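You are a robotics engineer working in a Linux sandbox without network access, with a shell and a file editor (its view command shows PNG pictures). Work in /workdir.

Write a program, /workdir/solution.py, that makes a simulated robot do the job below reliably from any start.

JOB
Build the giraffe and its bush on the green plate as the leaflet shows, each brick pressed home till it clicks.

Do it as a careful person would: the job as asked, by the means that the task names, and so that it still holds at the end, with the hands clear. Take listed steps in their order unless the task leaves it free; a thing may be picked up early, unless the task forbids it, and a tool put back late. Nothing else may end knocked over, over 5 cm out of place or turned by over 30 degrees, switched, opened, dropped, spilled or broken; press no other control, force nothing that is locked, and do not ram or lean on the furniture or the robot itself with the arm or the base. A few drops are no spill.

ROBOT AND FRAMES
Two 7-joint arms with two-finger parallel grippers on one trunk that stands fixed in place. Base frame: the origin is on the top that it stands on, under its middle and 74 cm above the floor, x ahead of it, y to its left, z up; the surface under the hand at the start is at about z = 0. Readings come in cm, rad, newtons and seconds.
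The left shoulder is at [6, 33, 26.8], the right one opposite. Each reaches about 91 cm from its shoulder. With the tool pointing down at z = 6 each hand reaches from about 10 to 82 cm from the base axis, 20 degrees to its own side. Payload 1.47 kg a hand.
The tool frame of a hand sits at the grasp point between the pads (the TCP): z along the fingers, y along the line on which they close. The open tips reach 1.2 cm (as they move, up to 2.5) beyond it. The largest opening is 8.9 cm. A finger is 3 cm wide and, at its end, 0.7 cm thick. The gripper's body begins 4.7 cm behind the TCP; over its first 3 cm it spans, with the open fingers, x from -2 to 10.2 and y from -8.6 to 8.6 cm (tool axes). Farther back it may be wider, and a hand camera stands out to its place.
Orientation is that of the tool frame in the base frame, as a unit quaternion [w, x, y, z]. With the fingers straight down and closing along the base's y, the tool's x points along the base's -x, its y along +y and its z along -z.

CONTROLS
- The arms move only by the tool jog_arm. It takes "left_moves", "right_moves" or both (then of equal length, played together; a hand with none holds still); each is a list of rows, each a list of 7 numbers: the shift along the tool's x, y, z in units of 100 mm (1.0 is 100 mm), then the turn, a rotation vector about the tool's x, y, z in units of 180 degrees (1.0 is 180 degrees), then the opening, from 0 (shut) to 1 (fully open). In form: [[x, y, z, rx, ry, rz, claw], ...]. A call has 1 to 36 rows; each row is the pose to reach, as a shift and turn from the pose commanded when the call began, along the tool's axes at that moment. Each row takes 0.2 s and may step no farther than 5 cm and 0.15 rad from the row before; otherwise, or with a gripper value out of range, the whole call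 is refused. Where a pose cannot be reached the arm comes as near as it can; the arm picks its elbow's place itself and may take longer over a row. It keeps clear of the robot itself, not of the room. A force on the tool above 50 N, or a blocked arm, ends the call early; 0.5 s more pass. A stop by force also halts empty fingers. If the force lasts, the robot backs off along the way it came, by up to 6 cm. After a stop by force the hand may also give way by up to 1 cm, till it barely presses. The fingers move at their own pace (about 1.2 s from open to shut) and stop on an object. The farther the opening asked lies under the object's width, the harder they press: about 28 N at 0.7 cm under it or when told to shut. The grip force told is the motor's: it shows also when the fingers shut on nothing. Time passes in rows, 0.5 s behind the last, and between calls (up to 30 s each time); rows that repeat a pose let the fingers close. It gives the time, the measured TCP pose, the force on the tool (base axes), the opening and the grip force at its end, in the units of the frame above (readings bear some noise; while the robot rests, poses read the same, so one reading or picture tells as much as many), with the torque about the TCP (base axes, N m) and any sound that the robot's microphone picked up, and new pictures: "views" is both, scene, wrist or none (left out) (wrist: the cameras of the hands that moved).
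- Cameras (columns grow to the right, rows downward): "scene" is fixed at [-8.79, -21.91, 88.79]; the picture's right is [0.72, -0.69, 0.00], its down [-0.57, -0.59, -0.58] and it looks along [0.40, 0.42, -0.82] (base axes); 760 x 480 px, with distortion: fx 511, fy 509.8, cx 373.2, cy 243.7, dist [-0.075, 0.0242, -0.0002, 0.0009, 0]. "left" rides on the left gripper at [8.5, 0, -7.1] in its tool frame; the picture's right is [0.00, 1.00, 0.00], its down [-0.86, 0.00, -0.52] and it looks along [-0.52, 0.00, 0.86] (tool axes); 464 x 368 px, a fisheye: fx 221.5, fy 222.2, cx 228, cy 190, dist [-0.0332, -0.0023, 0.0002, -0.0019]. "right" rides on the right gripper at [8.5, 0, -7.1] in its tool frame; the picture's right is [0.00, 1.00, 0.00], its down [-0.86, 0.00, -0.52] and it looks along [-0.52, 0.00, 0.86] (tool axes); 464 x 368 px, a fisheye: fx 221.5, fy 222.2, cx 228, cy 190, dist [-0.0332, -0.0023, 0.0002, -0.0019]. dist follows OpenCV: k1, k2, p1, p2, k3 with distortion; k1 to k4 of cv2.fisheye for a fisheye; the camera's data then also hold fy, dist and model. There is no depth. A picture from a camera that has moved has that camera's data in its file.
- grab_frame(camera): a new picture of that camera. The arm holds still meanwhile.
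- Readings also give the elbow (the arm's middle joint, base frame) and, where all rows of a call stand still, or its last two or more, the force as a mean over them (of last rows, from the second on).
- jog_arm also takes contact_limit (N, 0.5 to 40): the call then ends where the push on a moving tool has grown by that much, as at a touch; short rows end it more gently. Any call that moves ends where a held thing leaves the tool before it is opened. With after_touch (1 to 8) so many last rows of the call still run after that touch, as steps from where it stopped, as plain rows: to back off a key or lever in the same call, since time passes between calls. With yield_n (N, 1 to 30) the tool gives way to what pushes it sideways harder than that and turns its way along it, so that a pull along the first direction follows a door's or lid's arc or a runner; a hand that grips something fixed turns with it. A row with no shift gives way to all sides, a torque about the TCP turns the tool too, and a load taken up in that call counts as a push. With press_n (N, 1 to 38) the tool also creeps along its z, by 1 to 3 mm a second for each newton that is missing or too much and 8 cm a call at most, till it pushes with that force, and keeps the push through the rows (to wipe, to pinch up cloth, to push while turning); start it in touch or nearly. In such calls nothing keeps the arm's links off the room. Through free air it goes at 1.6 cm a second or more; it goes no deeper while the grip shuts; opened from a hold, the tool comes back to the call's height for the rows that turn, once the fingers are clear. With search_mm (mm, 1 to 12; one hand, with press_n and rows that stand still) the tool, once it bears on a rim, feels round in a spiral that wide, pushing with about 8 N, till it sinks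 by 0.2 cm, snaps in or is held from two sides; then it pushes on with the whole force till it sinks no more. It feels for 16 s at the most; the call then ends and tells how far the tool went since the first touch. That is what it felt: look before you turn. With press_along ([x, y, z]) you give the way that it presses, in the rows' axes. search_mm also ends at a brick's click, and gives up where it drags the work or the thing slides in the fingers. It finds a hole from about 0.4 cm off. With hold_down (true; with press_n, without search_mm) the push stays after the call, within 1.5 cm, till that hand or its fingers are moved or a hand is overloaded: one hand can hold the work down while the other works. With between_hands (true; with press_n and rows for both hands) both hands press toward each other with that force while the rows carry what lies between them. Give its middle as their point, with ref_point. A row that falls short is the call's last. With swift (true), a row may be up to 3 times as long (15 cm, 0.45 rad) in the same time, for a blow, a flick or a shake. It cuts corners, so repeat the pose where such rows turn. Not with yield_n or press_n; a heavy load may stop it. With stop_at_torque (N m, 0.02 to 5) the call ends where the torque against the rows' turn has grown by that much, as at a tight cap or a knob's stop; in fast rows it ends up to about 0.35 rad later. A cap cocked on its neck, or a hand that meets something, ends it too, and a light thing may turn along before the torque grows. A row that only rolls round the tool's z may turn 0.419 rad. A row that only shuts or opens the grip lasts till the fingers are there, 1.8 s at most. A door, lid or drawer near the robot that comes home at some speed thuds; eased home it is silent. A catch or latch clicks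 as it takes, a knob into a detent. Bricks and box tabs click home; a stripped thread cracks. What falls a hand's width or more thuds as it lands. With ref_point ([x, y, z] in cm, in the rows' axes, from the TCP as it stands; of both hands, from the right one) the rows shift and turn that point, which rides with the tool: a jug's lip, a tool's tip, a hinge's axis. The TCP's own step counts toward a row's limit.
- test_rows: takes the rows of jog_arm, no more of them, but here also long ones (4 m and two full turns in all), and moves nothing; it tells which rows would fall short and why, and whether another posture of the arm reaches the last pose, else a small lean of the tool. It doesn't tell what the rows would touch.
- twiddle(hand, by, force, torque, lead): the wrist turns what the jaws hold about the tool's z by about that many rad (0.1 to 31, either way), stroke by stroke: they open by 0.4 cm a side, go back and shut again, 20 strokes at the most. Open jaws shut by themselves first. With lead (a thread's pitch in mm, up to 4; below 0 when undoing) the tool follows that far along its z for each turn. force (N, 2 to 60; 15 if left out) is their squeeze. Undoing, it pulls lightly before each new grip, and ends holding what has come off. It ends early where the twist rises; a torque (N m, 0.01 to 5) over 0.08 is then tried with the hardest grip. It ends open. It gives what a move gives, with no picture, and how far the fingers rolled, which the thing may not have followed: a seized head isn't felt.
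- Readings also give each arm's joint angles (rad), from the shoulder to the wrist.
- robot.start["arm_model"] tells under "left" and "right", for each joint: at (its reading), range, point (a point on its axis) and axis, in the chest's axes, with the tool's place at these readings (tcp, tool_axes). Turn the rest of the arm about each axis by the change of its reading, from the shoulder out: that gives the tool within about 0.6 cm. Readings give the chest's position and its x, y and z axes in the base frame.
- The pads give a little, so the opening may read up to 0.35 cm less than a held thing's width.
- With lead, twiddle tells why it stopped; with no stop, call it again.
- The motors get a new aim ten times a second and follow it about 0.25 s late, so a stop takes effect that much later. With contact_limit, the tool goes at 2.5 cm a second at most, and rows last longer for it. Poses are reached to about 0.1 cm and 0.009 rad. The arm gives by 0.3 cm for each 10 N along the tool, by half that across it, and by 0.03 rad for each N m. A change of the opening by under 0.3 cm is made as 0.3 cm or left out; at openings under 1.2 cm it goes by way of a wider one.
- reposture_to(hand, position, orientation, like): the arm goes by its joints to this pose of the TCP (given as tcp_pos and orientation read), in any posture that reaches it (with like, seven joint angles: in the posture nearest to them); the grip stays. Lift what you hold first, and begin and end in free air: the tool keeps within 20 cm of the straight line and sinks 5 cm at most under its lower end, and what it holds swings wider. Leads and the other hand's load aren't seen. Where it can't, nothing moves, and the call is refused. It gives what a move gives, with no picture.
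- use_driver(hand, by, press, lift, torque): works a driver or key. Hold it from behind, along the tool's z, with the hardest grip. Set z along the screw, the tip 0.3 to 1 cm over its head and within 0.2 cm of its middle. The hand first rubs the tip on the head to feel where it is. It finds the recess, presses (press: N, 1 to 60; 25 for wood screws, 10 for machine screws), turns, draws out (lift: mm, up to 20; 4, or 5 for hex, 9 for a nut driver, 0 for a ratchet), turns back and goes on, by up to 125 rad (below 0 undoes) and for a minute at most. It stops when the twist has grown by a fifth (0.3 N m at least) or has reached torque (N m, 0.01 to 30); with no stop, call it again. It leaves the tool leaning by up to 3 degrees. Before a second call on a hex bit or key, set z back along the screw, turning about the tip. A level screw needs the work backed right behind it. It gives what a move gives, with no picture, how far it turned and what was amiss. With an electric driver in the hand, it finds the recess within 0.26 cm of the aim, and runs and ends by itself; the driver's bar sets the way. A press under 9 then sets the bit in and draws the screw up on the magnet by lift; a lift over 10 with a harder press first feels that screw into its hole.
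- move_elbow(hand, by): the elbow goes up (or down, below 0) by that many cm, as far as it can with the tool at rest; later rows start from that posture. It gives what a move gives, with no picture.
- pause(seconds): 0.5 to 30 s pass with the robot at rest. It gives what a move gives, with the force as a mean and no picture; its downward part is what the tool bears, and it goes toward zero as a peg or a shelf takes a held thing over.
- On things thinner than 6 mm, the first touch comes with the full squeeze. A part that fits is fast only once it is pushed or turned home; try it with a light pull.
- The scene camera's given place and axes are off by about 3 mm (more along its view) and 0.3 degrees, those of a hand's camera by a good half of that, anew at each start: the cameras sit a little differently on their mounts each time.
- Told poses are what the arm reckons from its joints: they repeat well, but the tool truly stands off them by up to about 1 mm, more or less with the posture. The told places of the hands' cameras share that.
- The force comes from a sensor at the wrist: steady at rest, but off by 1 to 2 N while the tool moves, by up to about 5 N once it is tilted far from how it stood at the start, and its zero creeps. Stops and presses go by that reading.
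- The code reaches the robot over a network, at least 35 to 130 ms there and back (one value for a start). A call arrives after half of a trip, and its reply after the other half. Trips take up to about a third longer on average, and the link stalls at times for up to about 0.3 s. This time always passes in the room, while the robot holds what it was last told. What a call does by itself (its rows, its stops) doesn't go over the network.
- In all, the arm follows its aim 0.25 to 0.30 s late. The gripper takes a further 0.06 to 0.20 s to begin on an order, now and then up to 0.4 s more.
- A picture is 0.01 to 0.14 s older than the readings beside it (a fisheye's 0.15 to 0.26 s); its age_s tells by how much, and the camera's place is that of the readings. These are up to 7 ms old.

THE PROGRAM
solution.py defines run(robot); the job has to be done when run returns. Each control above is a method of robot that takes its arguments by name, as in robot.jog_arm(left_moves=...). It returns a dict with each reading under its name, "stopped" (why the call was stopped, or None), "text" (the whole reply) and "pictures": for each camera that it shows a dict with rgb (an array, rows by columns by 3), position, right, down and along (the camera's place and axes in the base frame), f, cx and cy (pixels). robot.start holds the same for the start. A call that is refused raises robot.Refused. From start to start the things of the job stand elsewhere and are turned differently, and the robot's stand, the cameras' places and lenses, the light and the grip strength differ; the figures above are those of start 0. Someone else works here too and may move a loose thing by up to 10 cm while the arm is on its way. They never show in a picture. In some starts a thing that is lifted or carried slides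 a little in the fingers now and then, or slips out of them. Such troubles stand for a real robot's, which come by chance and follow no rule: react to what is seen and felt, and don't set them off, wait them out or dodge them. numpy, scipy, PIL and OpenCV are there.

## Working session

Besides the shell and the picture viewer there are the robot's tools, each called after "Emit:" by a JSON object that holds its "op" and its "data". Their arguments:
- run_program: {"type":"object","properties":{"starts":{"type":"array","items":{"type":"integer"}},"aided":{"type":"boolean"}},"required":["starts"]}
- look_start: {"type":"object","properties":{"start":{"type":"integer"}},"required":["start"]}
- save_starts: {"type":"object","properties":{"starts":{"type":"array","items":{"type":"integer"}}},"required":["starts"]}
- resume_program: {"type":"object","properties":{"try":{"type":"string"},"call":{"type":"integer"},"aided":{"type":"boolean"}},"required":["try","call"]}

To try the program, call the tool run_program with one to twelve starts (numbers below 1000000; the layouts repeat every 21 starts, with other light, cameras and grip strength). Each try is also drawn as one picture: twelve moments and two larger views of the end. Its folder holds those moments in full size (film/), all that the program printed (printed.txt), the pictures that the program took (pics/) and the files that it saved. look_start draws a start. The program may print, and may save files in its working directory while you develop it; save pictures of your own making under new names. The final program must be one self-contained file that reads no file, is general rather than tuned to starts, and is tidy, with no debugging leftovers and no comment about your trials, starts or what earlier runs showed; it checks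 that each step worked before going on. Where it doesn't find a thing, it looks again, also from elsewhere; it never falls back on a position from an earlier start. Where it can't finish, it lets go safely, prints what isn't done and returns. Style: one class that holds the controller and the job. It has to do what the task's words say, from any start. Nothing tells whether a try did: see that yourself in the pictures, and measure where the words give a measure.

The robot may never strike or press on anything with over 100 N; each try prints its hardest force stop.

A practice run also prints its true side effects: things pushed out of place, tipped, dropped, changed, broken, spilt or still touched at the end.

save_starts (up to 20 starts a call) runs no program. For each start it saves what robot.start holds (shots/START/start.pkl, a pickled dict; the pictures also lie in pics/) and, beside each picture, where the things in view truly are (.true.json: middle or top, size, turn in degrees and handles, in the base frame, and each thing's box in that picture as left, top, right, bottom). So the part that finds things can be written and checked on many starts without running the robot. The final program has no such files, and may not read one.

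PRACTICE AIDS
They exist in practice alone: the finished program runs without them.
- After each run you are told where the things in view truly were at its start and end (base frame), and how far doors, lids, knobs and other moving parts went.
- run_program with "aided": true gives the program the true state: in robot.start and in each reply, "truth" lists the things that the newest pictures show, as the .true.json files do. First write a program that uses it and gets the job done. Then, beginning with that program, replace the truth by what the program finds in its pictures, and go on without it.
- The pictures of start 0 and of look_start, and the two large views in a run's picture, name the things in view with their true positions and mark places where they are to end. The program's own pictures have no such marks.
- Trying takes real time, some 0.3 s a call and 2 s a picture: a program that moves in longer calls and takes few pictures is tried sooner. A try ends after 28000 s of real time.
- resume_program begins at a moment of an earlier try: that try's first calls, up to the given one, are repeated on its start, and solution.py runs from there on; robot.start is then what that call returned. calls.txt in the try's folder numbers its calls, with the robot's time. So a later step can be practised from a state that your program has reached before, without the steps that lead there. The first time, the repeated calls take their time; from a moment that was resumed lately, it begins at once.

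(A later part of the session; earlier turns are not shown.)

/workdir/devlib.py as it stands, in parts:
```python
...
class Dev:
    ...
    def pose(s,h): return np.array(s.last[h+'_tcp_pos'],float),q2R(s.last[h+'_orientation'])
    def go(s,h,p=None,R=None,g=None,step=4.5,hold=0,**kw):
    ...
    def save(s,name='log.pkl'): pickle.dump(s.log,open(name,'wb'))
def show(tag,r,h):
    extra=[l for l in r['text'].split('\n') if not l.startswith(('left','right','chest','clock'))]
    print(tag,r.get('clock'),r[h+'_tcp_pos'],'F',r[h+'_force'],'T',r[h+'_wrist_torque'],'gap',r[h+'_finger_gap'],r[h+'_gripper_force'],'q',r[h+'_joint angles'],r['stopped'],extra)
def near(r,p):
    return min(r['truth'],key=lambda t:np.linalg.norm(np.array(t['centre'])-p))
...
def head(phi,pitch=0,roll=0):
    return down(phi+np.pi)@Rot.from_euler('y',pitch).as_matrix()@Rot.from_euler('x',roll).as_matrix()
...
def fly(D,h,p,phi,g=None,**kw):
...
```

Emit:
{"op": "run_program", "data": {"starts": [1], "aided": true}}

```text
start 1: the program ran to its end; ended at 109 s after 130 calls; force stops 0; side effects: none; picture: runs/006_start1/film.png
truly, at the start (base frame, cm): green base plate middle [25.8, 13.6, 0.5], turned 16.0 degrees; brown two-by-two brick middle [21.9, 37.2, 1.2], turned 85.0 degrees; brown two-by-two brick middle [28.9, 44.7, 1.2], turned -134.0 degrees; light green round brick middle [28.3, 51.6, 1.2], turned 163.0 degrees; yellow two-by-two brick middle [34.4, 34.4, 1.2], turned 57.0 degrees; yellow two-by-two brick middle [43.8, 45.5, 1.2], turned -173.0 degrees; yellow two-by-six brick middle [23.6, -5.1, 1.2], turned -7.0 degrees; yellow two-by-two sloped brick middle [42.3, 37.7, 1.2], turned -79.0 degrees; orange two-by-two brick middle [35.5,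 43.8, 1.2], turned 170.0 degrees; yellow two-by-two brick middle [23.5, 46.5, 1.2], turned -90.0 degrees; yellow two-by-two sloped brick middle [18.2, 42.3, 1.2], turned 96.0 degrees; orange two-by-two brick middle [28.1, 29.9, 1.2], turned 140.0 degrees; yellow two-by-two brick middle [20.4, 51.6, 1.2], turned 81.0 degrees; orange two-by-two brick middle [15.4, 34.5, 1.2], turned -76.0 degrees; yellow two-by-three brick middle [20.9, -12.3, 1.2], turned -91.0 degrees; yellow two-by-three sloped brick middle [29.8, -19.0, 1.2], turned -20.0 degrees
truly, at the end (base frame, cm): green base plate middle [25.8, 13.6, 0.5], turned 16.0 degrees; brown two-by-two brick middle [21.9, 37.2, 1.2], turned 85.0 degrees; brown two-by-two brick middle [22.5, 14.3, 2.2], turned -163.0 degrees; light green round brick middle [28.3, 51.6, 1.2], turned 163.0 degrees; yellow two-by-two brick middle [28.4, 16.0, 1.8], turned 16.0 degrees; yellow two-by-two brick middle [43.8, 45.5, 1.2], turned -173.0 degrees; yellow two-by-six brick middle [23.6, -5.1, 1.2], turned -7.0 degrees; yellow two-by-two sloped brick middle [42.3, 37.7, 1.2], turned -79.0 degrees; orange two-by-two brick middle [28.5, 15.9, 4.1], turned 106.0 degrees; yellow two-by-two brick middle [23.5, 46.5, 1.2], turned -90.0 degrees; yellow two-by-two sloped brick middle [18.2, 42.3, 1.2], turned 96.0 degrees; orange two-by-two brick middle [28.1, 29.9, 1.2], turned 140.0 degrees; yellow two-by-two brick middle [20.4, 51.6, 1.2], turned 81.0 degrees; orange two-by-two brick middle [15.4, 34.5, 1.2], turned -76.0 degrees; yellow two-by-three brick middle [20.9, -12.3, 1.2], turned -91.0 degrees; yellow two-by-three sloped brick middle [29.8, -19.0, 1.2], turned -20.0 degrees
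 2.3, 15.9] T [0.25, 0.2, 0.02] gap 3.15 27.8 q [0.4, -0.297, 0.286, 2.897, 0.162, 0.538, -0.757] None ['head pan, tilt: [0.199, 1.07]']
dz -0.30 97.7 [28.54, 15.9, 6.01] F [-4.8, 2.5, 17.3] T [0.25, 0.15, 0.03] gap 3.15 28.3 q [0.4, -0.295, 0.288, 2.897, 0.161, 0.536, -0.756] None ['head pan, tilt: [0.199, 1.07]']
dz -0.45 98.8 [28.59, 15.89, 6.02] F [-5.0, 3.7, 20.4] T [0.17, 0.21, 0.05] gap 3.15 28.0 q [0.4, -0.293, 0.286, 2.897, 0.162, 0.532, -0.757] None ['head pan, tilt: [0.199, 1.07]']
dz -0.60 100.0 [28.64, 15.87, 6.01] F [-5.3, 4.3, 24.4] T [0.13, 0.13, 0.01] gap 3.15 27.9 q [0.4, -0.293, 0.286, 2.899, 0.164, 0.525, -0.761] None ['head pan, tilt: [0.199, 1.07]']
dz -0.75 101.2 [28.68, 15.83, 5.96] F [-6.3, 4.6, 26.5] T [0.08, 0.08, 0.0] gap 3.15 28.2 q [0.401, -0.291, 0.286, 2.901, 0.166, 0.52, -0.761] None ['head pan, tilt: [0.199, 1.07]']
dz -0.90 102.3 [28.72, 15.79, 5.86] F [-6.7, 4.9, 28.2] T [0.08, 0.11, 0.01] gap 3.15 28.0 q [0.4, -0.286, 0.286, 2.899, 0.164, 0.517, -0.761] None ['head pan, tilt: [0.199, 1.07]']
dz -1.05 103.5 [28.71, 15.78, 5.79] F [-8.0, 3.7, 30.9] T [0.11, 0.18, 0.02] gap 3.15 27.5 q [0.4, -0.281, 0.286, 2.899, 0.164, 0.513, -0.763] None ['head pan, tilt: [0.199, 1.07]']
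dz -1.20 104.7 [28.72, 15.77, 5.77] F [-8.5, 3.7, 32.9] T [0.22, 0.25, -0.01] gap 3.15 28.1 q [0.398, -0.279, 0.288, 2.896, 0.162, 0.517, -0.759] None ['head pan, tilt: [0.199, 1.07]']
{'name': 'orange two-by-two brick', 'centre': [28.7, 15.7, 4.1], 'size': [3.2, 3.2, 2.3], 'yaw': 106.0, 'tilt': 1, 'foot_top_z': [3.0, 5.3]} {'name': 'green base plate', 'centre': [26.0, 13.5, 0.5], 'size': [12.8, 9.6, 1.1], 'yaw': 16.0, 'tilt': 0, 'foot_top_z': [0.0, 1.1]}
relax 106.4 [28.56, 15.87, 5.79] F [0.8, -0.8, 5.7] T [0.03, 0.01, 0.01] gap 3.15 27.5 q [0.401, -0.288, 0.286, 2.904, 0.166, 0.515, -0.761] None ['head pan, tilt: [0.199, 1.07]']
open 108.0 [28.54, 15.88, 5.78] F [-0.4, 0.2, 0.0] T [-0.02, -0.07, 0.01] gap 4.64 0.0 q [0.401, -0.286, 0.286, 2.901, 0.164, 0.52, -0.759] None ['head pan, tilt: [0.199, 1.07]']
up 109.4 [28.41, 16.02, 14.02] F [-0.3, 0.2, -0.1] T [-0.03, -0.06, 0.01] gap 4.64 0.1 q [0.419, -0.564, 0.237, 2.808, 0.164, 0.888, -0.775] None ['head pan, tilt: [0.199, 1.07]']
{'name': 'orange two-by-two brick', 'centre': [28.5, 15.9, 4.1], 'size': [3.2, 3.2, 2.3], 'yaw': 106.0, 'tilt': 1, 'foot_top_z': [3.0, 5.3]} {'name': 'green base plate', 'centre': [25.8, 13.6, 0.5], 'size': [12.8, 9.6, 1.1], 'yaw': 16.0, 'tilt': 0, 'foot_top_z': [0.0, 1.1]}
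```

```bash
cd /workdir; cat runs/006_start1/printed.txt | sed "s/the arm would meet the robot's body/BODY/; s/posture.* the last pose//; s/'head pan[^']*'//; s/q \[[^]]*\]//; s/'size': \[[^]]*\]//g" | cut -c1-330 | head -125
```

```text
a 9.9 [36.01, 49.96, 30.02] F [-0.2, 0.1, 0.0] T [-0.02, -0.02, 0.0] gap 8.89 0.1  None []
3 0 rmin 18 (row 19: joint 4 at its end (1 is at the shoulder); short by 1.0 cm and 0.0 rad; no clear  from here)
3 45 rmin 18 (row 19: joint 4 at its end (1 is at the shoulder); short by 1.0 cm and 0.0 rad; no clear  from here)
3 90 rmin 19 (row 18: BODY; short by 1.0 cm and 0.0 rad; no clear  from here)
3 135 rmin 20 (row 17: BODY; short by 0.6 cm and 0.0 rad; no clear  from here)
3 160 rmin 21 (row 16: BODY; short by 1.0 cm and 0.0 rad; no clear  from here)
3 -45 rmin 18 (row 19: joint 4 at its end (1 is at the shoulder); short by 1.0 cm and 0.0 rad; no clear  from here)
3 -90 rmin 18 (row 19: joint 4 at its end (1 is at the shoulder); short by 1.0 cm and 0.0 rad; no clear  from here)
3 -135 rmin 18 (row 19: joint 4 at its end (1 is at the shoulder); short by 1.0 cm and 0.0 rad; no clear  from here)
3 -160 rmin 18 (row 19: joint 4 at its end (1 is at the shoulder); short by 0.9 cm and 0.0 rad; no clear  from here)
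12 0 rmin 13 (row 24: BODY; short by 0.5 cm and 0.0 rad; no clear  from here)
12 45 rmin 12 (row 25: joint 2, 4 at its end (1 is at the shoulder); short by 1.1 cm and 0.0 rad; no clear  from here)
12 90 rmin 16 (row 21: BODY; short by 0.9 cm and 0.0 rad; no clear  from here)
12 135 rmin 13 (row 24: joint 4, 7 at its end (1 is at the shoulder); short by 1.1 cm and 0.0 rad; no clear  from here)
12 160 rmin 18 (row 19: BODY; short by 0.6 cm and 0.0 rad; no clear  from here)
12 -45 rmin 12 (row 25: joint 2, 4 at its end (1 is at the shoulder); short by 1.1 cm and 0.0 rad; no clear  from here)
12 -90 rmin 16 (row 21: BODY; short by 0.6 cm and 0.0 rad; no clear  from here)
12 -135 rmin 12 (row 25: joint 2, 4 at its end (1 is at the shoulder); short by 1.1 cm and 0.0 rad; no clear  from here)
12 -160 rmin 17 (row 20: BODY; short by 0.9 cm and 0.0 rad; no clear  from here)
20 0 rmin 12 (row 25: BODY; short by 1.3 cm and 0.0 rad; no clear  from here)
20 45 rmin 13 (row 24: BODY; short by 0.4 cm and 0.0 rad; no clear  from here)
20 90 rmin 16 (row 21: BODY; short by 0.8 cm and 0.0 rad; no clear  from here)
20 135 rmin 13 (row 24: BODY; short by 1.0 cm and 0.0 rad; no clear  from here)
20 160 rmin 18 (row 19: BODY; short by 0.4 cm and 0.0 rad; no clear  from here)
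20 -45 rmin 14 (row 23: BODY; short by 0.4 cm and 0.0 rad; no clear  from here)
20 -90 rmin 16 (row 21: BODY; short by 0.8 cm and 0.0 rad; no clear  from here)
20 -135 rmin 14 (row 23: BODY; short by 0.9 cm and 0.0 rad; no clear  from here)
20 -160 rmin 16 (row 21: BODY; short by 1.0 cm and 0.0 rad; no clear  from here)
30 0 rmin 7 (row 30: BODY; short by 1.0 cm and 0.0 rad; no clear  from here)
30 45 rmin 11 (row 26: BODY; short by 0.9 cm and 0.0 rad; no clear  from here)
30 90 rmin 13 (row 24: BODY; short by 0.6 cm and 0.0 rad; no clear  from here)
30 135 rmin 10 (row 27: BODY; short by 1.0 cm and 0.0 rad; no clear  from here)
30 160 rmin 8 (row 29: BODY; short by 1.0 cm and 0.0 rad; no clear  from here)
30 -45 rmin 11 (row 26: BODY; short by 1.0 cm and 0.0 rad; no clear  from here)
30 -90 rmin 12 (row 25: BODY; short by 1.2 cm and 0.0 rad; no clear  from here)
30 -135 rmin 12 (row 25: BODY; short by 0.6 cm and 0.0 rad; no clear  from here)
30 -160 rmin 10 (row 27: BODY; short by 0.5 cm and 0.0 rad; no clear  from here)
tilt 10 0 rmin 14 (row 23: BODY; short by 0.8 cm and 0.0 rad; no clear  from here)
tilt 10 45 rmin 14 (row 23: BODY; short by 0.8 cm and 0.0 rad; no clear  from here)
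tilt 10 90 rmin 15 (row 22: BODY; short by 1.0 cm and 0.0 rad; no clear  from here)
tilt 10 -45 rmin 14 (row 23: BODY; short by 0.8 cm and 0.0 rad; no clear  from here)
tilt 10 -90 rmin 15 (row 22: BODY; short by 1.0 cm and 0.0 rad; no clear  from here)
tilt 20 0 rmin 10 (row 27: BODY; short by 0.8 cm and 0.0 rad; no clear  from here)
tilt 20 45 rmin 12 (row 25: BODY; short by 1.1 cm and 0.0 rad; no clear  from here)
tilt 20 90 rmin 14 (row 23: BODY; short by 0.9 cm and 0.0 rad; no clear  from here)
tilt 20 -45 rmin 13 (row 24: BODY; short by 0.9 cm and 0.0 rad; no clear  from here)
tilt 20 -90 rmin 14 (row 23: BODY; short by 0.9 cm and 0.0 rad; no clear  from here)
tilt 30 0 rmin 9 (row 28: BODY; short by 0.8 cm and 0.0 rad; no clear  from here)
tilt 30 45 rmin 12 (row 25: BODY; short by 1.0 cm and 0.0 rad; no clear  from here)
tilt 30 90 rmin 14 (row 23: BODY; short by 0.5 cm and 0.0 rad; no clear  from here)
tilt 30 -45 rmin 13 (row 24: BODY; short by 0.8 cm and 0.0 rad; no clear  from here)
tilt 30 -90 rmin 14 (row 23: BODY; short by 0.5 cm and 0.0 rad; no clear  from here)
tilt 45 0 rmin 9 (row 28: BODY; short by 1.0 cm and 0.0 rad; no clear  from here)
tilt 45 45 rmin 12 (row 25: BODY; short by 0.5 cm and 0.0 rad; no clear  from here)
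tilt 45 90 rmin 13 (row 24: BODY; short by 0.7 cm and 0.0 rad; no clear  from here)
tilt 45 -45 rmin 12 (row 25: BODY; short by 1.2 cm and 0.0 rad; no clear  from here)
tilt 45 -90 rmin 13 (row 24: BODY; short by 0.7 cm and 0.0 rad; no clear  from here)
above 15.8 [28.88, 44.7, 12.04] F [-0.2, 0.0, 0.1] T [0.01, -0.03, 0.0] gap 4.6 0.0  None []
low 17.1 [28.89, 44.66, 6.01] F [-0.1, -0.2, 0.0] T [0.03, -0.02, 0.01] gap 4.6 0.1  None []
down 18.9 [28.88, 44.7, 3.08] F [0.1, 0.0, 0.0] T [0.0, 0.0, 0.01] gap 4.6 0.1  None []
shut 20.3 [28.85, 44.69, 3.05] F [-0.1, -0.1, 0.4] T [0.01, 0.0, 0.01] gap 3.15 27.9  None []
lift 21.8 [28.89, 44.69, 11.99] F [0.0, 0.0, 0.0] T [0.0, -0.01, 0.01] gap 3.15 27.8  None []
{'name': 'brown two-by-two brick', 'centre': [28.9, 44.8, 10.1], , 'yaw': -134.0, 'tilt': 0, 'foot_top_z': [8.9, 11.3]}
over 24.6 [22.25, 14.28, 11.99] F [0.0, -0.1, 0.1] T [0.02, 0.0, 0.0] gap 3.15 27.5  None []
hover 26.3 [22.25, 14.28, 4.69] F [-0.1, 0.0, 0.0] T [0.0, -0.01, 0.0] gap 3.15 28.3  None []
{'name': 'brown two-by-two brick', 'centre': [22.4, 14.3, 2.8], , 'yaw': -164.0, 'tilt': 0, 'foot_top_z': [1.6, 4.0]}
dz 0.60 27.5 [22.27, 14.25, 4.27] F [-0.2, -0.1, -0.1] T [0.01, -0.02, 0.01] gap 3.15 28.0  None []
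dz 0.45 28.6 [22.26, 14.26, 4.19] F [-0.2, 0.0, 0.0] T [0.01, -0.04, 0.01] gap 3.15 28.2  None []
dz 0.30 29.8 [22.31, 14.19, 4.12] F [-0.4, 0.6, 2.8] T [-0.03, 0.0, 0.0] gap 3.15 27.5  None []
dz 0.15 31.0 [22.35, 14.14, 4.11] F [0.1, 2.4, 8.9] T [-0.04, 0.06, -0.01] gap 3.15 27.5  None []
dz -0.00 32.2 [22.37, 14.17, 4.09] F [-0.1, 2.8, 11.2] T [0.05, 0.12, -0.05] gap 3.15 28.4  None []
dz -0.15 33.3 [22.38, 14.14, 4.09] F [-0.9, 3.5, 14.7] T [0.11, 0.19, -0.04] gap 3.15 27.8  None []
dz -0.30 34.5 [22.41, 14.09, 4.09] F [-4.1, 3.1, 20.8] T [0.15, 0.1, 0.01] gap 3.15 28.2  None []
dz -0.45 35.7 [22.42, 14.07, 4.08] F [-5.5, 4.4, 24.6] T [0.16, 0.05, 0.04] gap 3.15 28.3  None []
dz -0.60 36.8 [22.44, 14.06, 3.96] F [-4.9, 6.0, 27.9] T [0.14, 0.12, -0.02] gap 3.15 27.1  None []
dz -0.75 38.0 [22.46, 14.05, 3.93] F [-5.8, 7.2, 31.0] T [0.17, 0.16, 0.0] gap 3.15 28.2  None []
dz -0.90 39.2 [22.47, 14.04, 3.89] F [-3.5, 8.5, 32.6] T [0.22, 0.15, -0.03] gap 3.15 27.9  None []
dz -1.05 40.3 [22.48, 14.03, 3.87] F [-3.3, 9.7, 37.2] T [0.36, 0.32, -0.06] gap 3.15 27.4  None []
{'name': 'brown two-by-two brick', 'centre': [22.6, 14.0, 2.2], , 'yaw': -164.0, 'tilt': 0, 'foot_top_z': [1.0, 3.4]} {'name': 'green base plate', 'centre': [25.9, 13.4, 0.5], , 'yaw': 16.0, 'tilt': 0, 'foot_top_z': [0.0, 1.1]}
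relax 42.2 [22.35, 14.08, 3.84] F [0.0, -1.1, 5.1] T [0.0, 0.06, 0.02] gap 3.15 28.2  None []
open 43.8 [22.33, 14.11, 3.83] F [-0.2, -0.1, 0.1] T [0.02, -0.03, 0.0] gap 4.67 0.0  None []
up 45.4 [22.27, 14.29, 14.03] F [-0.2, 0.0, -0.1] T [0.01, -0.04, 0.0] gap 4.67 0.0  None []
{'name': 'brown two-by-two brick', 'centre': [22.4, 14.1, 2.2], , 'yaw': -164.0, 'tilt': 0, 'foot_top_z': [1.0, 3.4]} {'name': 'green base plate', 'centre': [25.8, 13.5, 0.5], , 'yaw': 16.0, 'tilt': 0, 'foot_top_z': [0.0, 1.1]}
above 47.8 [34.34, 34.47, 11.97] F [0.0, 0.0, 0.0] T [0.0, 0.0, 0.01] gap 4.67 0.1  None []
low 49.2 [34.38, 34.38, 6.05] F [-0.2, -0.1, 0.2] T [0.01, -0.03, 0.0] gap 4.67 0.1  None []
down 50.9 [34.36, 34.4, 3.05] F [0.0, 0.1, 0.2] T [-0.01, -0.02, 0.01] gap 4.67 0.1  None []
shut 52.3 [34.37, 34.4, 3.07] F [-0.1, 0.1, 0.5] T [-0.01, -0.02, 0.01] gap 3.15 27.1  None []
lift 53.7 [34.39, 34.43, 12.01] F [-0.6, 0.1, 0.4] T [-0.02, -0.09, 0.0] gap 3.15 28.0  None []
{'name': 'yellow two-by-two brick', 'centre': [34.4, 34.4, 10.1], , 'yaw': 57.0, 'tilt': 0, 'foot_top_z': [9.0, 11.3]}
over 55.8 [28.34, 16.0, 11.99] F [-0.1, 0.0, -0.1] T [0.0, -0.02, 0.0] gap 3.15 27.9  None []
hover 57.2 [28.43, 15.99, 4.71] F [-0.3, 0.0, 0.0] T [0.0, -0.05, 0.0] gap 3.15 27.5  None []
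{'name': 'yellow two-by-two brick', 'centre': [28.4, 16.0, 2.8], , 'yaw': 16.0, 'tilt': 0, 'foot_top_z': [1.6, 4.0]}
dz 0.60 58.4 [28.42, 15.97, 4.29] F [-0.1, -0.1, 0.1] T [0.02, -0.02, 0.01] gap 3.15 27.6  None []
dz 0.45 59.6 [28.43, 15.97, 4.21] F [-0.3, 0.1, 0.1] T [-0.02, -0.05, 0.01] gap 3.15 27.5  None []
dz 0.30 60.7 [28.46, 15.96, 4.12] F [-0.9, 0.6, 3.2] T [-0.02, -0.05, 0.01] gap 3.15 28.0  None []
dz 0.15 61.9 [28.51, 15.97, 4.12] F [-1.5, 1.1, 8.4] T [-0.05, -0.06, 0.0] gap 3.15 27.7  None []
dz -0.00 63.1 [28.51, 15.97, 4.11] F [-2.4, 1.5, 10.7] T [-0.05, -0.08, 0.0] gap 3.15 28.4  None []
dz -0.15 64.2 [28.5, 15.94, 4.12] F [-1.8, 1.2, 11.4] T [0.08, -0.05, 0.01] gap 3.15 27.2  None []
dz -0.30 65.4 [28.52, 15.89, 3.75] F [-1.2, -0.3, 8.3] T [0.0, 0.02, 0.0] gap 3.15 28.6  None []
dz -0.45 66.6 [28.54, 15.89, 3.71] F [-2.6, 0.4, 12.5] T [0.19, 0.0, 0.07] gap 3.15 27.9  None [, 'heard: click']
dz -0.60 67.8 [28.55, 15.9, 3.7] F [-3.6, 0.5, 15.4] T [0.26, -0.03, 0.04] gap 3.15 28.3  None []
dz -0.75 68.9 [28.55, 15.89, 3.67] F [-4.8, 1.2, 18.6] T [0.23, 0.02, 0.02] gap 3.15 27.9  None []
dz -0.90 70.1 [28.56, 15.89, 3.66] F [-6.2, 2.0, 22.1] T [-0.08, 0.18, -0.05] gap 3.15 27.8  None []
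dz -1.05 71.2 [28.57, 15.88, 3.61] F [-7.4, 3.7, 27.1] T [0.06, 0.17, -0.01] gap 3.15 28.1  None []
dz -1.20 72.4 [28.65, 15.81, 3.54] F [-7.1, 3.7, 28.9] T [0.1, 0.28, 0.0] gap 3.15 27.8  None []
{'name': 'yellow two-by-two brick', 'centre': [28.6, 15.9, 1.8], , 'yaw': 16.0, 'tilt': 0, 'foot_top_z': [0.6, 3.0]} {'name': 'green base plate', 'centre': [26.0, 13.4, 0.5], , 'yaw': 16.0, 'tilt': 0, 'foot_top_z': [0.0, 1.1]}
relax 74.2 [28.39, 15.98, 3.56] F [-0.5, 0.0, 1.0] T [0.02, 0.02, 0.0] gap 3.15 27.7  None []
open 75.3 [28.41, 15.97, 3.65] F [-0.2, -0.1, 0.2] T [0.01, -0.03, 0.0] gap 4.64 0.0  None []
up 76.9 [28.44, 15.98, 14.01] F [-0.2, 0.2, 0.1] T [-0.03, -0.03, 0.01] gap 4.64 0.0  None []
{'name': 'yellow two-by-two brick', 'centre': [28.4, 16.0, 1.8], , 'yaw': 16.0, 'tilt': 0, 'foot_top_z': [0.6, 3.0]} {'name': 'green base plate', 'centre': [25.8, 13.6, 0.5], , 'yaw': 16.0, 'tilt': 0, 'foot_top_z': [0.0, 1.1]}
above 79.5 [35.48, 43.81, 12.02] F [-0.2, -0.2, 0.0] T [0.03, -0.04, 0.0] gap 4.64 0.2  None []
low 80.9 [35.43, 43.75, 6.03] F [-0.3, 0.0, 0.2] T [0.01, -0.05, 0.0] gap 4.64 0.1  None []
down 82.6 [35.46, 43.77, 3.05] F [-0.2, 0.0, 0.2] T [0.0, -0.03, 0.0] gap 4.64 0.0  None []
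shut 84.0 [35.46, 43.77, 3.06] F [-0.3, 0.0, 0.7] T [-0.01, -0.02, 0.0] gap 3.15 27.9  None []
lift 85.3 [35.48, 43.78, 12.03] F [-0.2, 0.1, 0.0] T [-0.01, -0.03, 0.0] gap 3.15 28.1  None []
{'name': 'orange two-by-two brick', 'centre': [35.6, 43.8, 10.1], , 'yaw': 170.0, 'tilt': 0, 'foot_top_z': [9.0, 11.3]}
over 87.9 [28.4, 16.04, 11.99] F [-0.3, 0.0, 0.1] T [0.0, -0.04, 0.0] gap 3.15 27.7  None []
hover 89.3 [28.42, 16.0, 6.59] F [-0.3, 0.0, 0.1] T [-0.01, -0.04, 0.01] gap 3.15 27.8  None []
{'name': 'orange two-by-two brick', 'centre': [28.4, 15.9, 4.7], , 'yaw': 106.0, 'tilt': 0, 'foot_top_z': [3.6, 5.9]}
dz 0.60 90.5 [28.41, 16.0, 6.19] F [-0.3, -0.1, 0.1] T [0.02, -0.05, 0.01] gap 3.15 27.9  None []
dz 0.45 91.7 [28.41, 16.0, 6.09] F [-0.2, -0.1, 0.1] T [0.01, -0.03, 0.01] gap 3.15 28.0  None []
dz 0.30 92.9 [28.44, 15.97, 6.04] F [-1.3, 0.4, 4.0] T [0.06, 0.03, 0.01] gap 3.15 28.0  None []
dz 0.15 94.0 [28.5, 15.94, 6.04] F [-2.1, 1.1, 7.7] T [0.12, 0.1, 0.01] gap 3.15 28.0  None []
dz -0.00 95.3 [28.51, 15.94, 6.04] F [-2.0, 1.1, 9.7] T [0.14, 0.11, 0.01] gap 3.15 28.2  None []
dz -0.15 96.5 [28.52, 15.92, 6.03] F [-4.3, 2.3, 15.9] T [0.25, 0.2, 0.02] gap 3.15 27.8  None []
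```

```bash
cd /workdir; python3 -c "
from geo import *
L=pickle.load(open('runs/006_start1/log.pkl','rb'))
ims=[(i,r['pictures']['left']['rgb'][...,::-1].copy()) for i,r in enumerate(L) if 'left' in r['pictures']]
for i,m in ims: cv2.putText(m,str(i),(5,20),0,.7,(255,255,255),2)
ims=[m for i,m in ims]
sel=[ims[k] for k in (1,2,3,4,6,7,11,12,15,19,24,25)]
cv2.imwrite('v/a.png',np.vstack([np.hstack(sel[i:i+4]) for i in range(0,12,4)]))
"
```

```text
(no output)
```

View /workdir/v/a.png

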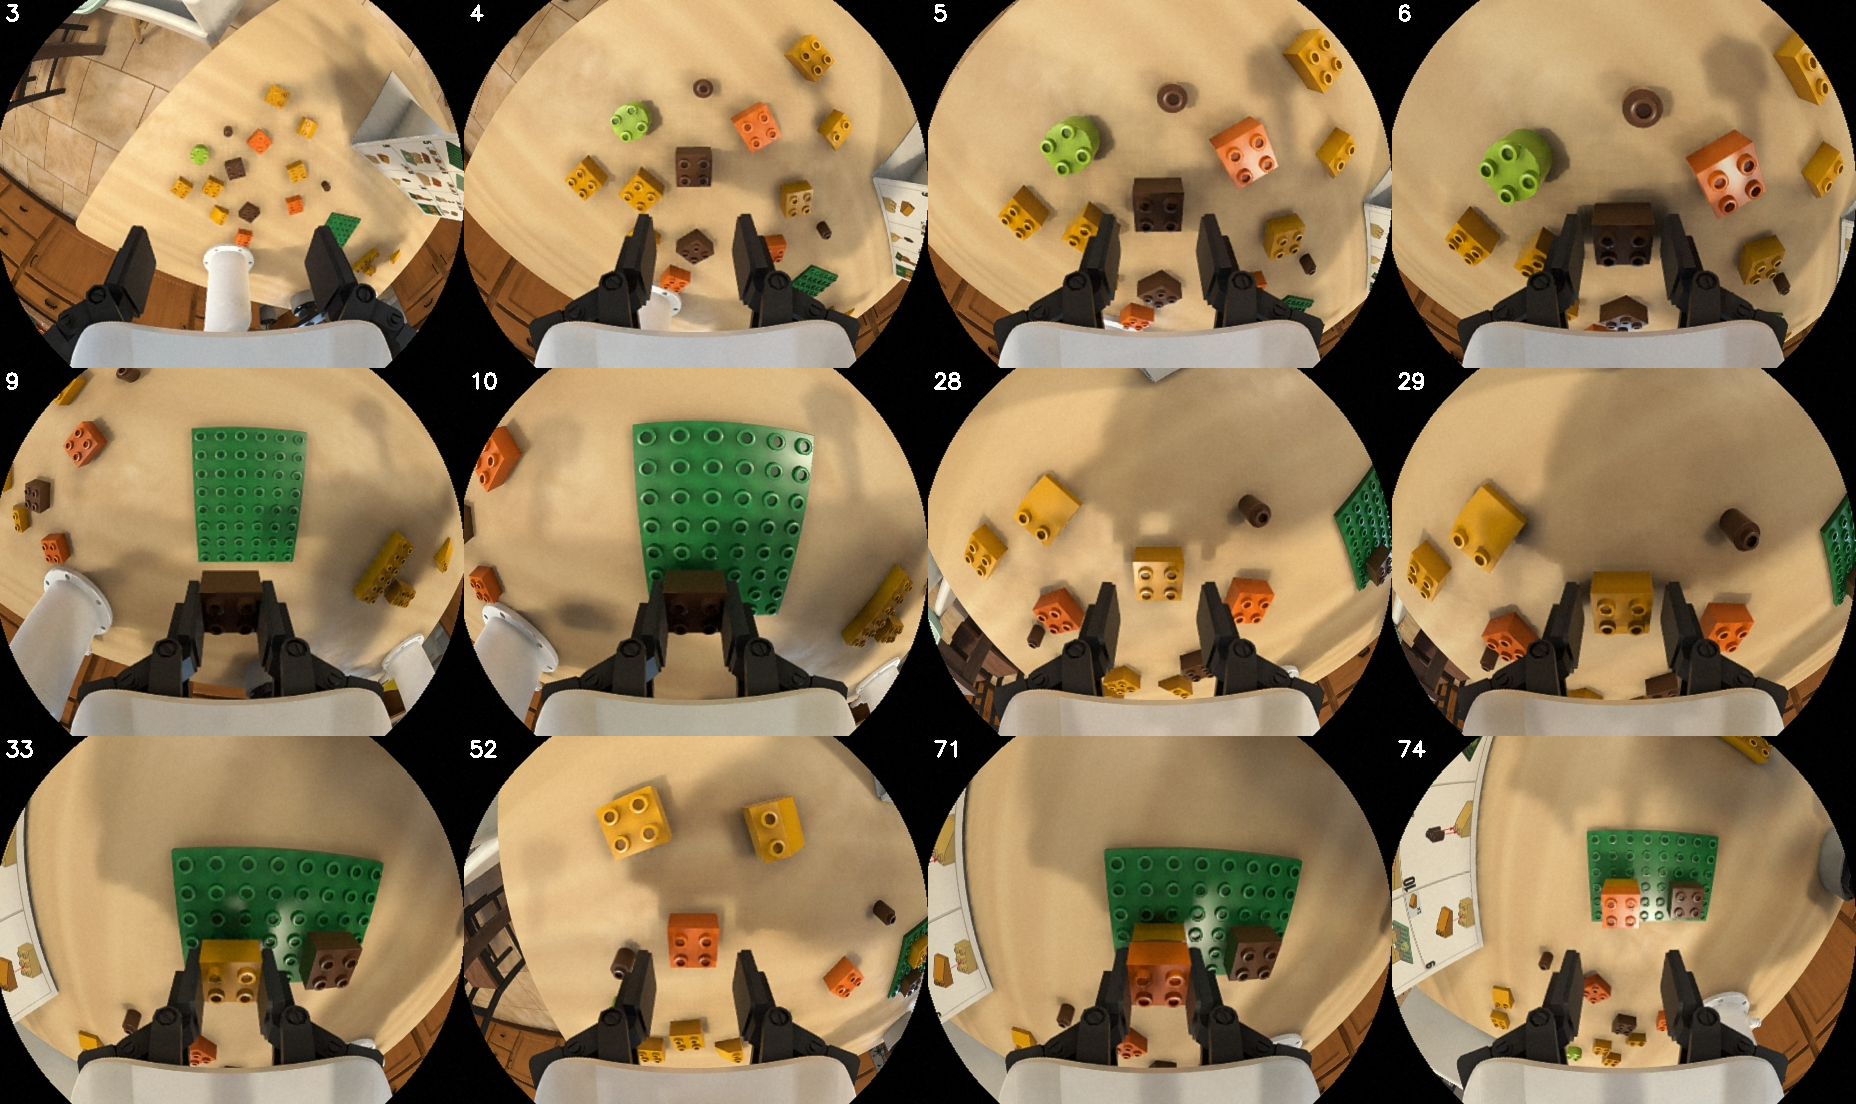

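```bash
cd /workdir; sed -i "s/'left','right','chest','clock'))\]/'left_','right_','chest','clock','head','left joints','right joints'))]/; s/'q',r\[h+'_joint angles'\],//" devlib.py; cat > e3.py <<'E'
def run(robot):
    D=Dev(robot); h='left'
    fly(D,'right',[45,7,35],np.pi);fly(D,'right',[35,-30,35],np.pi/2)
    r=fly(D,h,[36,50,30],np.radians(30))
    pc=np.array([25.8,13.6,0]);pa=np.radians(16);Rp=Rot.from_euler('z',pa).as_matrix()
    tr=lambda t:(t['name'][:12],t['centre'],t['yaw'],t['tilt'],t['foot_top_z'])
    for b,yaw,cell,lev,py,off,N in (([28.95,44.75],46,(-3.2,1.6),0,16,(0,0),20),([34.4,34.4],-33,(3.2,1.6),0,16,(.15,0),20),([35.55,43.8],-10,(3.2,1.6),1,16,(0,.15),20),
        ([28.1,29.9],-40,(-3.2,1.6),1,16,(-.2,-.15),20),([43.8,45.5],7,(3.2,1.6),2,16,(0,0),12),([28.3,51.6],73,(0,-3.2),0,-74,(0,0),20),([23.5,46.5],0,(3.2,1.6),3,16,(0.1,-.1),25)):
        ph=np.radians(yaw); R=head(ph)
        r=fly(D,h,[*b,14],ph,g=0.5)
        r=D.go(h,[*b,6],R)
        r=D.go(h,[*b,3.05],R,step=1,contact_limit=8)
        r=D.go(h,g=0)
        r=D.go(h,[*b,14],R)
        t=pc+Rp@[cell[0]+off[0],cell[1]+off[1],0]; ph=np.radians(py); R=head(ph); z=0.64+1.92*lev+3.05
        r=fly(D,h,t+[0,0,14],ph)
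        print('---',cell,lev,off,N,'aim',pc+Rp@[*cell,0],z)
        r=D.go(h,t+[0,0,z+.6],R,hold=2,views='wrist'); show('hover',r,h); print(tr(near(r,t+[0,0,z-1])))
        t0=time.time()
        r=D.go(h,hold=3,press_n=N,search_mm=4,views='wrist'); show('search',r,h); print(tr(near(r,t+[0,0,z-2])),tr(r['truth'][0]),time.time()-t0)
        r=D.go(h,hold=2); show('still',r,h); D.cmd[h]=D.pose(h)
        r=D.go(h,g=.5); show('open',r,h); D.cmd[h]=D.pose(h)
        r=D.go(h,D.cmd[h][0]+[0,0,3]); show('up',r,h);print(D.cmd[h][0]); D.cmd[h]=D.pose(h)
        r=D.go(h,t+[0,0,14],R,hold=2,views='wrist');print(tr(near(r,t+[0,0,z-2])),tr(r['truth'][0]))
        pc[:2]=r['truth'][0]['centre'][:2];Rp=Rot.from_euler('z',np.radians(r['truth'][0]['yaw'])).as_matrix()
    D.save()
E
cat devlib.py e3.py > solution.py
```

```text
(no output)
```

Emit:
{"op": "run_program", "data": {"starts": [1], "aided": true}}

```text
start 1: the program ran to its end; ended at 218 s after 87 calls; force stops 0; side effects: none; picture: runs/007_start1/film.png
truly, at the start (base frame, cm): green base plate middle [25.8, 13.6, 0.5], turned 16.0 degrees; brown two-by-two brick middle [21.9, 37.2, 1.2], turned 85.0 degrees; brown two-by-two brick middle [28.9, 44.7, 1.2], turned -134.0 degrees; light green round brick middle [28.3, 51.6, 1.2], turned 163.0 degrees; yellow two-by-two brick middle [34.4, 34.4, 1.2], turned 57.0 degrees; yellow two-by-two brick middle [43.8, 45.5, 1.2], turned -173.0 degrees; yellow two-by-six brick middle [23.6, -5.1, 1.2], turned -7.0 degrees; yellow two-by-two sloped brick middle [42.3, 37.7, 1.2], turned -79.0 degrees; orange two-by-two brick middle [35.5, 43.8, 1.2], turned 170.0 degrees; yellow two-by-two brick middle [23.5, 46.5, 1.2], turned -90.0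 degrees; yellow two-by-two sloped brick middle [18.2, 42.3, 1.2], turned 96.0 degrees; orange two-by-two brick middle [28.1, 29.9, 1.2], turned 140.0 degrees; yellow two-by-two brick middle [20.4, 51.6, 1.2], turned 81.0 degrees; orange two-by-two brick middle [15.4, 34.5, 1.2], turned -76.0 degrees; yellow two-by-three brick middle [20.9, -12.3, 1.2], turned -91.0 degrees; yellow two-by-three sloped brick middle [29.8, -19.0, 1.2], turned -20.0 degrees
truly, at the end (base frame, cm): green base plate middle [26.0, 12.9, 0.5], turned 16.0 degrees; brown two-by-two brick middle [21.9, 37.2, 1.2], turned 85.0 degrees; brown two-by-two brick middle [22.5, 13.6, 1.8], turned -164.0 degrees; light green round brick middle [26.9, 9.9, 1.8], turned 16.0 degrees; yellow two-by-two brick middle [28.6, 15.4, 1.8], turned 106.0 degrees; yellow two-by-two brick middle [28.6, 16.1, 6.5], turned -179.0 degrees; yellow two-by-six brick middle [23.6, -5.1, 1.2], turned -7.0 degrees; yellow two-by-two sloped brick middle [42.3, 37.7, 1.2], turned -79.0 degrees; orange two-by-two brick middle [28.2, 15.9, 4.1], turned -166.0 degrees; yellow two-by-two brick middle [28.7, 16.2, 8.8], turned -74.0 degrees; yellow two-by-two sloped brick middle [18.2, 42.3, 1.2], turned 96.0 degrees; orange two-by-two brick middle [22.3, 13.5, 4.1], turned -162.0 degrees; yellow two-by-two brick middle [20.4, 51.6, 1.2], turned 81.0 degrees; orange two-by-two brick middle [15.4, 34.5, 1.2], turned -76.0 degrees; yellow two-by-three brick middle [20.9, -12.3, 1.2], turned -91.0 degrees; yellow two-by-three sloped brick middle [29.8, -19.0, 1.2], turned -20.0 degrees
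 27.8 None []
('light green ', [26.6, 10.3, 2.4], 16.0, 0, [1.2, 3.5])
STOP stopped in row 4 (left hand): it sank and bears again, or is held from two sides; the commanded pose is now the measured one
search 187.6 [26.69, 10.46, 3.72] F [-0.7, 0.3, 0.5] T [0.08, -0.11, 0.04] gap 3.15 27.4 stopped in row 4 (left hand): it sank and bears again, or is held from two sides; the commanded pose is now the measured one ['the left tool went since the first touch: [0.06, 0.14, -0.27]', 'heard: click', 'stopped in row 4 (left hand): it sank and bears again, or is held from two sides; the commanded pose is now the measured one']
('light green ', [26.7, 10.4, 1.8], 16.0, 0, [0.6, 3.0]) ('green base p', [25.8, 13.5, 0.5], 16.0, 0, [0.0, 1.1]) 9.023770570755005
still 188.8 [26.7, 10.45, 3.72] F [-0.2, 0.0, -0.6] T [-0.04, -0.06, 0.0] gap 3.15 28.3 None []
open 189.9 [26.7, 10.45, 3.71] F [-0.3, 0.2, -0.1] T [-0.03, -0.05, 0.01] gap 4.45 0.0 None []
up 190.7 [26.61, 10.45, 6.7] F [-0.4, 0.0, 0.5] T [0.0, -0.07, 0.0] gap 4.45 0.1 None []
[26.7  10.45  6.71]
('light green ', [26.7, 10.4, 1.8], 16.0, 0, [0.6, 3.0]) ('green base p', [25.8, 13.5, 0.5], 16.0, 0, [0.0, 1.1])
--- (3.2, 1.6) 3 (0.1, -0.1) 25 aim [28.435 15.92   0.   ] 9.45
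hover 204.9 [28.87, 15.71, 10.92] F [-1.8, 3.7, 17.9] T [0.16, 0.04, 0.02] gap 3.15 27.3 None []
('yellow two-b', [28.9, 15.7, 9.2], -74.0, 1, [8.0, 10.4])
STOP stopped in row 4 (left hand): it sank and bears again, or is held from two sides; the commanded pose is now the measured one
search 213.6 [28.75, 16.2, 10.48] F [-0.5, 0.3, 2.2] T [0.05, 0.02, 0.0] gap 3.15 28.1 stopped in row 4 (left hand): it sank and bears again, or is held from two sides; the commanded pose is now the measured one ['the left tool went since the first touch: [-0.14, 0.49, -0.43]', 'heard: click', 'stopped in row 4 (left hand): it sank and bears again, or is held from two sides; the commanded pose is now the measured one']
('yellow two-b', [28.6, 16.1, 6.5], -179.0, 0, [5.3, 7.7]) ('green base p', [26.0, 12.9, 0.5], 16.0, 0, [0.0, 1.1]) 22.7581205368042
still 214.8 [28.74, 16.18, 10.48] F [-0.3, 0.3, 0.0] T [-0.03, -0.05, 0.0] gap 3.15 28.2 None []
open 216.0 [28.74, 16.19, 10.46] F [-0.4, 0.2, -0.3] T [-0.03, -0.06, 0.0] gap 4.45 0.0 None []
up 216.7 [28.74, 16.17, 13.52] F [-0.3, 0.1, -0.2] T [-0.01, -0.05, 0.0] gap 4.45 0.1 None []
[28.74 16.19 13.46]
('yellow two-b', [28.6, 16.1, 6.5], -179.0, 1, [5.3, 7.7]) ('green base p', [26.0, 12.9, 0.5], 16.0, 0, [0.0, 1.1])
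```

```bash
cd /workdir; grep -v STOP runs/007_start1/printed.txt | cut -c1-420 | head -52
```

```text
--- (-3.2, 1.6) 0 (0, 0) 20 aim [22.283 14.256  0.   ] 3.69
hover 22.0 [22.22, 14.23, 4.3] F [0.0, 0.1, 0.0] T [-0.02, -0.01, 0.01] gap 3.15 28.1 None []
('brown two-by', [22.3, 14.3, 2.4], -164.0, 0, [1.2, 3.6])
search 28.4 [22.12, 14.46, 3.7] F [0.1, 0.0, -0.2] T [0.0, -0.02, 0.01] gap 3.15 27.6 stopped in row 4 (left hand): it sank and bears again, or is held from two sides; the commanded pose is now the measured one ['the left tool went since the first touch: [-0.14, 0.27, -0.27]', 'heard: click', 'stopped in row 4 (left hand): it sank and bears again, or is held from two sides; the commanded pose is now the measured one'
('brown two-by', [22.1, 14.5, 1.8], -164.0, 0, [0.6, 3.0]) ('green base p', [25.7, 13.8, 0.5], 16.0, 0, [0.0, 1.1]) 9.550249099731445
still 29.6 [22.12, 14.45, 3.7] F [-0.1, 0.3, 0.9] T [0.05, 0.07, -0.01] gap 3.15 27.7 None []
open 30.6 [22.11, 14.45, 3.69] F [0.0, 0.0, 0.1] T [0.0, -0.01, 0.0] gap 4.45 0.0 None []
up 31.4 [22.11, 14.46, 6.66] F [0.1, -0.1, -0.1] T [0.01, 0.02, 0.0] gap 4.45 0.1 None []
[22.11 14.45  6.69]
('brown two-by', [22.1, 14.5, 1.8], -164.0, 0, [0.6, 3.0]) ('green base p', [25.7, 13.8, 0.5], 16.0, 0, [0.0, 1.1])
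--- (3.2, 1.6) 0 (0.15, 0) 20 aim [28.335 16.22   0.   ] 3.69
hover 44.3 [28.5, 16.29, 4.3] F [-0.1, 0.0, 0.0] T [0.01, -0.02, 0.0] gap 3.15 27.4 None []
('yellow two-b', [28.5, 16.3, 2.4], 106.0, 0, [1.3, 3.6])
search 61.5 [28.51, 16.35, 4.07] F [-2.6, -1.5, 10.1] T [0.04, 0.02, 0.02] gap 3.15 27.8 None ['the left tool went since the first touch: [-0.03, 0.14, -0.01]']
('yellow two-b', [28.5, 16.4, 2.2], 105.0, 0, [1.0, 3.4]) ('green base p', [25.7, 13.9, 0.5], 16.0, 0, [0.0, 1.1]) 23.271855115890503
still 62.7 [28.52, 16.35, 4.07] F [-2.6, -1.3, 11.4] T [0.07, 0.1, 0.03] gap 3.15 27.8 None []
open 64.7 [28.52, 16.36, 4.06] F [-0.3, -0.1, 0.2] T [0.01, -0.05, 0.0] gap 4.45 0.0 None []
up 65.5 [28.38, 16.49, 6.7] F [-0.3, 0.0, 0.0] T [0.01, -0.04, 0.0] gap 4.45 0.1 None []
[28.52 16.36  7.06]
('yellow two-b', [28.5, 16.4, 2.2], 105.0, 0, [1.0, 3.4]) ('green base p', [25.7, 13.9, 0.5], 16.0, 0, [0.0, 1.1])
--- (3.2, 1.6) 1 (0, 0.15) 20 aim [28.335 16.32   0.   ] 5.609999999999999
hover 78.6 [28.29, 16.45, 6.31] F [-0.6, -0.8, 3.2] T [-0.05, 0.0, 0.01] gap 3.15 27.8 None []
('orange two-b', [28.3, 16.4, 4.6], -164.0, 0, [3.4, 5.7])
search 95.6 [28.31, 16.46, 6.31] F [-0.3, -2.8, 8.9] T [-0.1, 0.01, 0.02] gap 3.15 28.1 None ['the left tool went since the first touch: [-0.02, 0.05, 0.0]']
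('orange two-b', [28.3, 16.4, 4.6], -165.0, 1, [3.4, 5.7]) ('green base p', [25.7, 13.9, 0.5], 16.0, 0, [0.0, 1.1]) 26.17617654800415
still 96.8 [28.31, 16.46, 6.31] F [-0.4, -2.7, 9.0] T [-0.07, 0.0, 0.01] gap 3.15 28.2 None []
open 98.4 [28.26, 16.48, 6.3] F [-0.1, 0.0, 0.2] T [0.0, -0.03, 0.01] gap 4.45 0.1 None []
up 99.1 [28.18, 16.6, 9.01] F [0.0, 0.0, 0.6] T [-0.01, -0.03, 0.01] gap 4.45 0.2 None []
[28.26 16.48  9.3 ]
('orange two-b', [28.3, 16.5, 4.6], -165.0, 1, [3.4, 5.7]) ('green base p', [25.7, 13.9, 0.5], 16.0, 0, [0.0, 1.1])
--- (-3.2, 1.6) 1 (-0.2, -0.15) 20 aim [22.183 14.556  0.   ] 5.609999999999999
hover 111.7 [21.96, 14.46, 6.16] F [-0.3, 0.0, 0.0] T [0.0, -0.05, 0.01] gap 3.15 27.9 None []
('orange two-b', [22.0, 14.5, 4.4], -164.0, 0, [3.2, 5.5])
search 128.9 [22.03, 14.47, 5.95] F [-3.4, -1.2, 10.7] T [0.04, -0.12, 0.02] gap 3.15 27.7 None ['the left tool went since the first touch: [0.01, 0.1, 0.0]']
('orange two-b', [22.1, 14.5, 4.1], -165.0, 0, [3.0, 5.3]) ('green base p', [25.8, 13.9, 0.5], 16.0, 0, [0.0, 1.1]) 28.334654092788696
still 130.1 [22.05, 14.49, 5.95] F [-2.4, -0.1, 10.1] T [0.04, -0.14, 0.0] gap 3.15 27.7 None []
open 131.7 [22.03, 14.51, 5.94] F [-0.3, 0.1, 0.0] T [-0.02, -0.05, 0.0] gap 4.45 0.1 None []
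up 132.4 [21.93, 14.68, 8.6] F [-0.2, 0.0, -0.2] T [0.0, -0.03, 0.0] gap 4.45 0.1 None []
[22.03 14.51  8.94]
('orange two-b', [22.1, 14.5, 4.1], -165.0, 0, [3.0, 5.3]) ('green base p', [25.8, 13.9, 0.5], 16.0, 0, [0.0, 1.1])
--- (3.2, 1.6) 2 (0, 0) 12 aim [28.435 16.32   0.   ] 7.529999999999999
hover 146.8 [28.61, 16.22, 8.61] F [-1.0, 1.1, 11.0] T [-0.03, 0.05, 0.0] gap 3.15 27.8 None []
('yellow two-b', [28.5, 16.2, 6.9], -164.0, 0, [5.7, 8.1])
search 163.6 [28.63, 16.27, 8.61] F [-0.6, -0.8, 8.6] T [-0.17, 0.0, 0.0] gap 3.15 28.2 None ['the left tool went since the first touch: [0.02, 0.05, 0.0]']
('orange two-b', [28.3, 16.2, 4.6], -149.0, 0, [3.4, 5.7]) ('green base p', [25.6, 13.4, 0.5], 17.0, 0, [0.0, 1.1]) 33.9013352394104
still 164.7 [28.63, 16.27, 8.61] F [-0.7, -0.8, 8.9] T [-0.16, 0.0, 0.0] gap 3.15 28.0 None []
open 166.3 [28.58, 16.3, 8.58] F [-0.3, 0.2, -0.2] T [-0.03, -0.04, 0.0] gap 4.45 0.0 None []
up 167.1 [28.44, 16.41, 11.26] F [-0.5, 0.2, -0.2] T [-0.03, -0.06, 0.0] gap 4.45 0.1 None []
[28.58 16.3  11.58]
('orange two-b', [28.4, 16.2, 4.6], -150.0, 0, [3.4, 5.7]) ('green base p', [25.6, 13.4, 0.5], 17.0, 0, [0.0, 1.1])
--- (0, -3.2) 0 (0, 0) 20 aim [26.536 10.34   0.   ] 3.69
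hover 183.0 [26.55, 10.37, 4.29] F [-0.3, 0.1, -0.2] T [-0.01, -0.05, 0.01] gap 3.15 27.8 None []
```

```bash
cd /workdir; python3 -c "
from geo import *
L=pickle.load(open('runs/006_start1/log.pkl','rb'))
def cr(i,x,y,w=130): return cv2.resize(L[i]['pictures']['left']['rgb'][y:y+w,x:x+w,::-1],(520,520),interpolation=cv2.INTER_CUBIC)
sel=[cr(10,165,140),cr(33,180,150),cr(71,180,150),cr(29,30,100),cr(52,240,40),cr(6,220,80,150)]
cv2.imwrite('v/a.png',np.vstack([np.hstack(sel[i:i+3]) for i in range(0,6,3)]))
"
```

```text
(no output)
```

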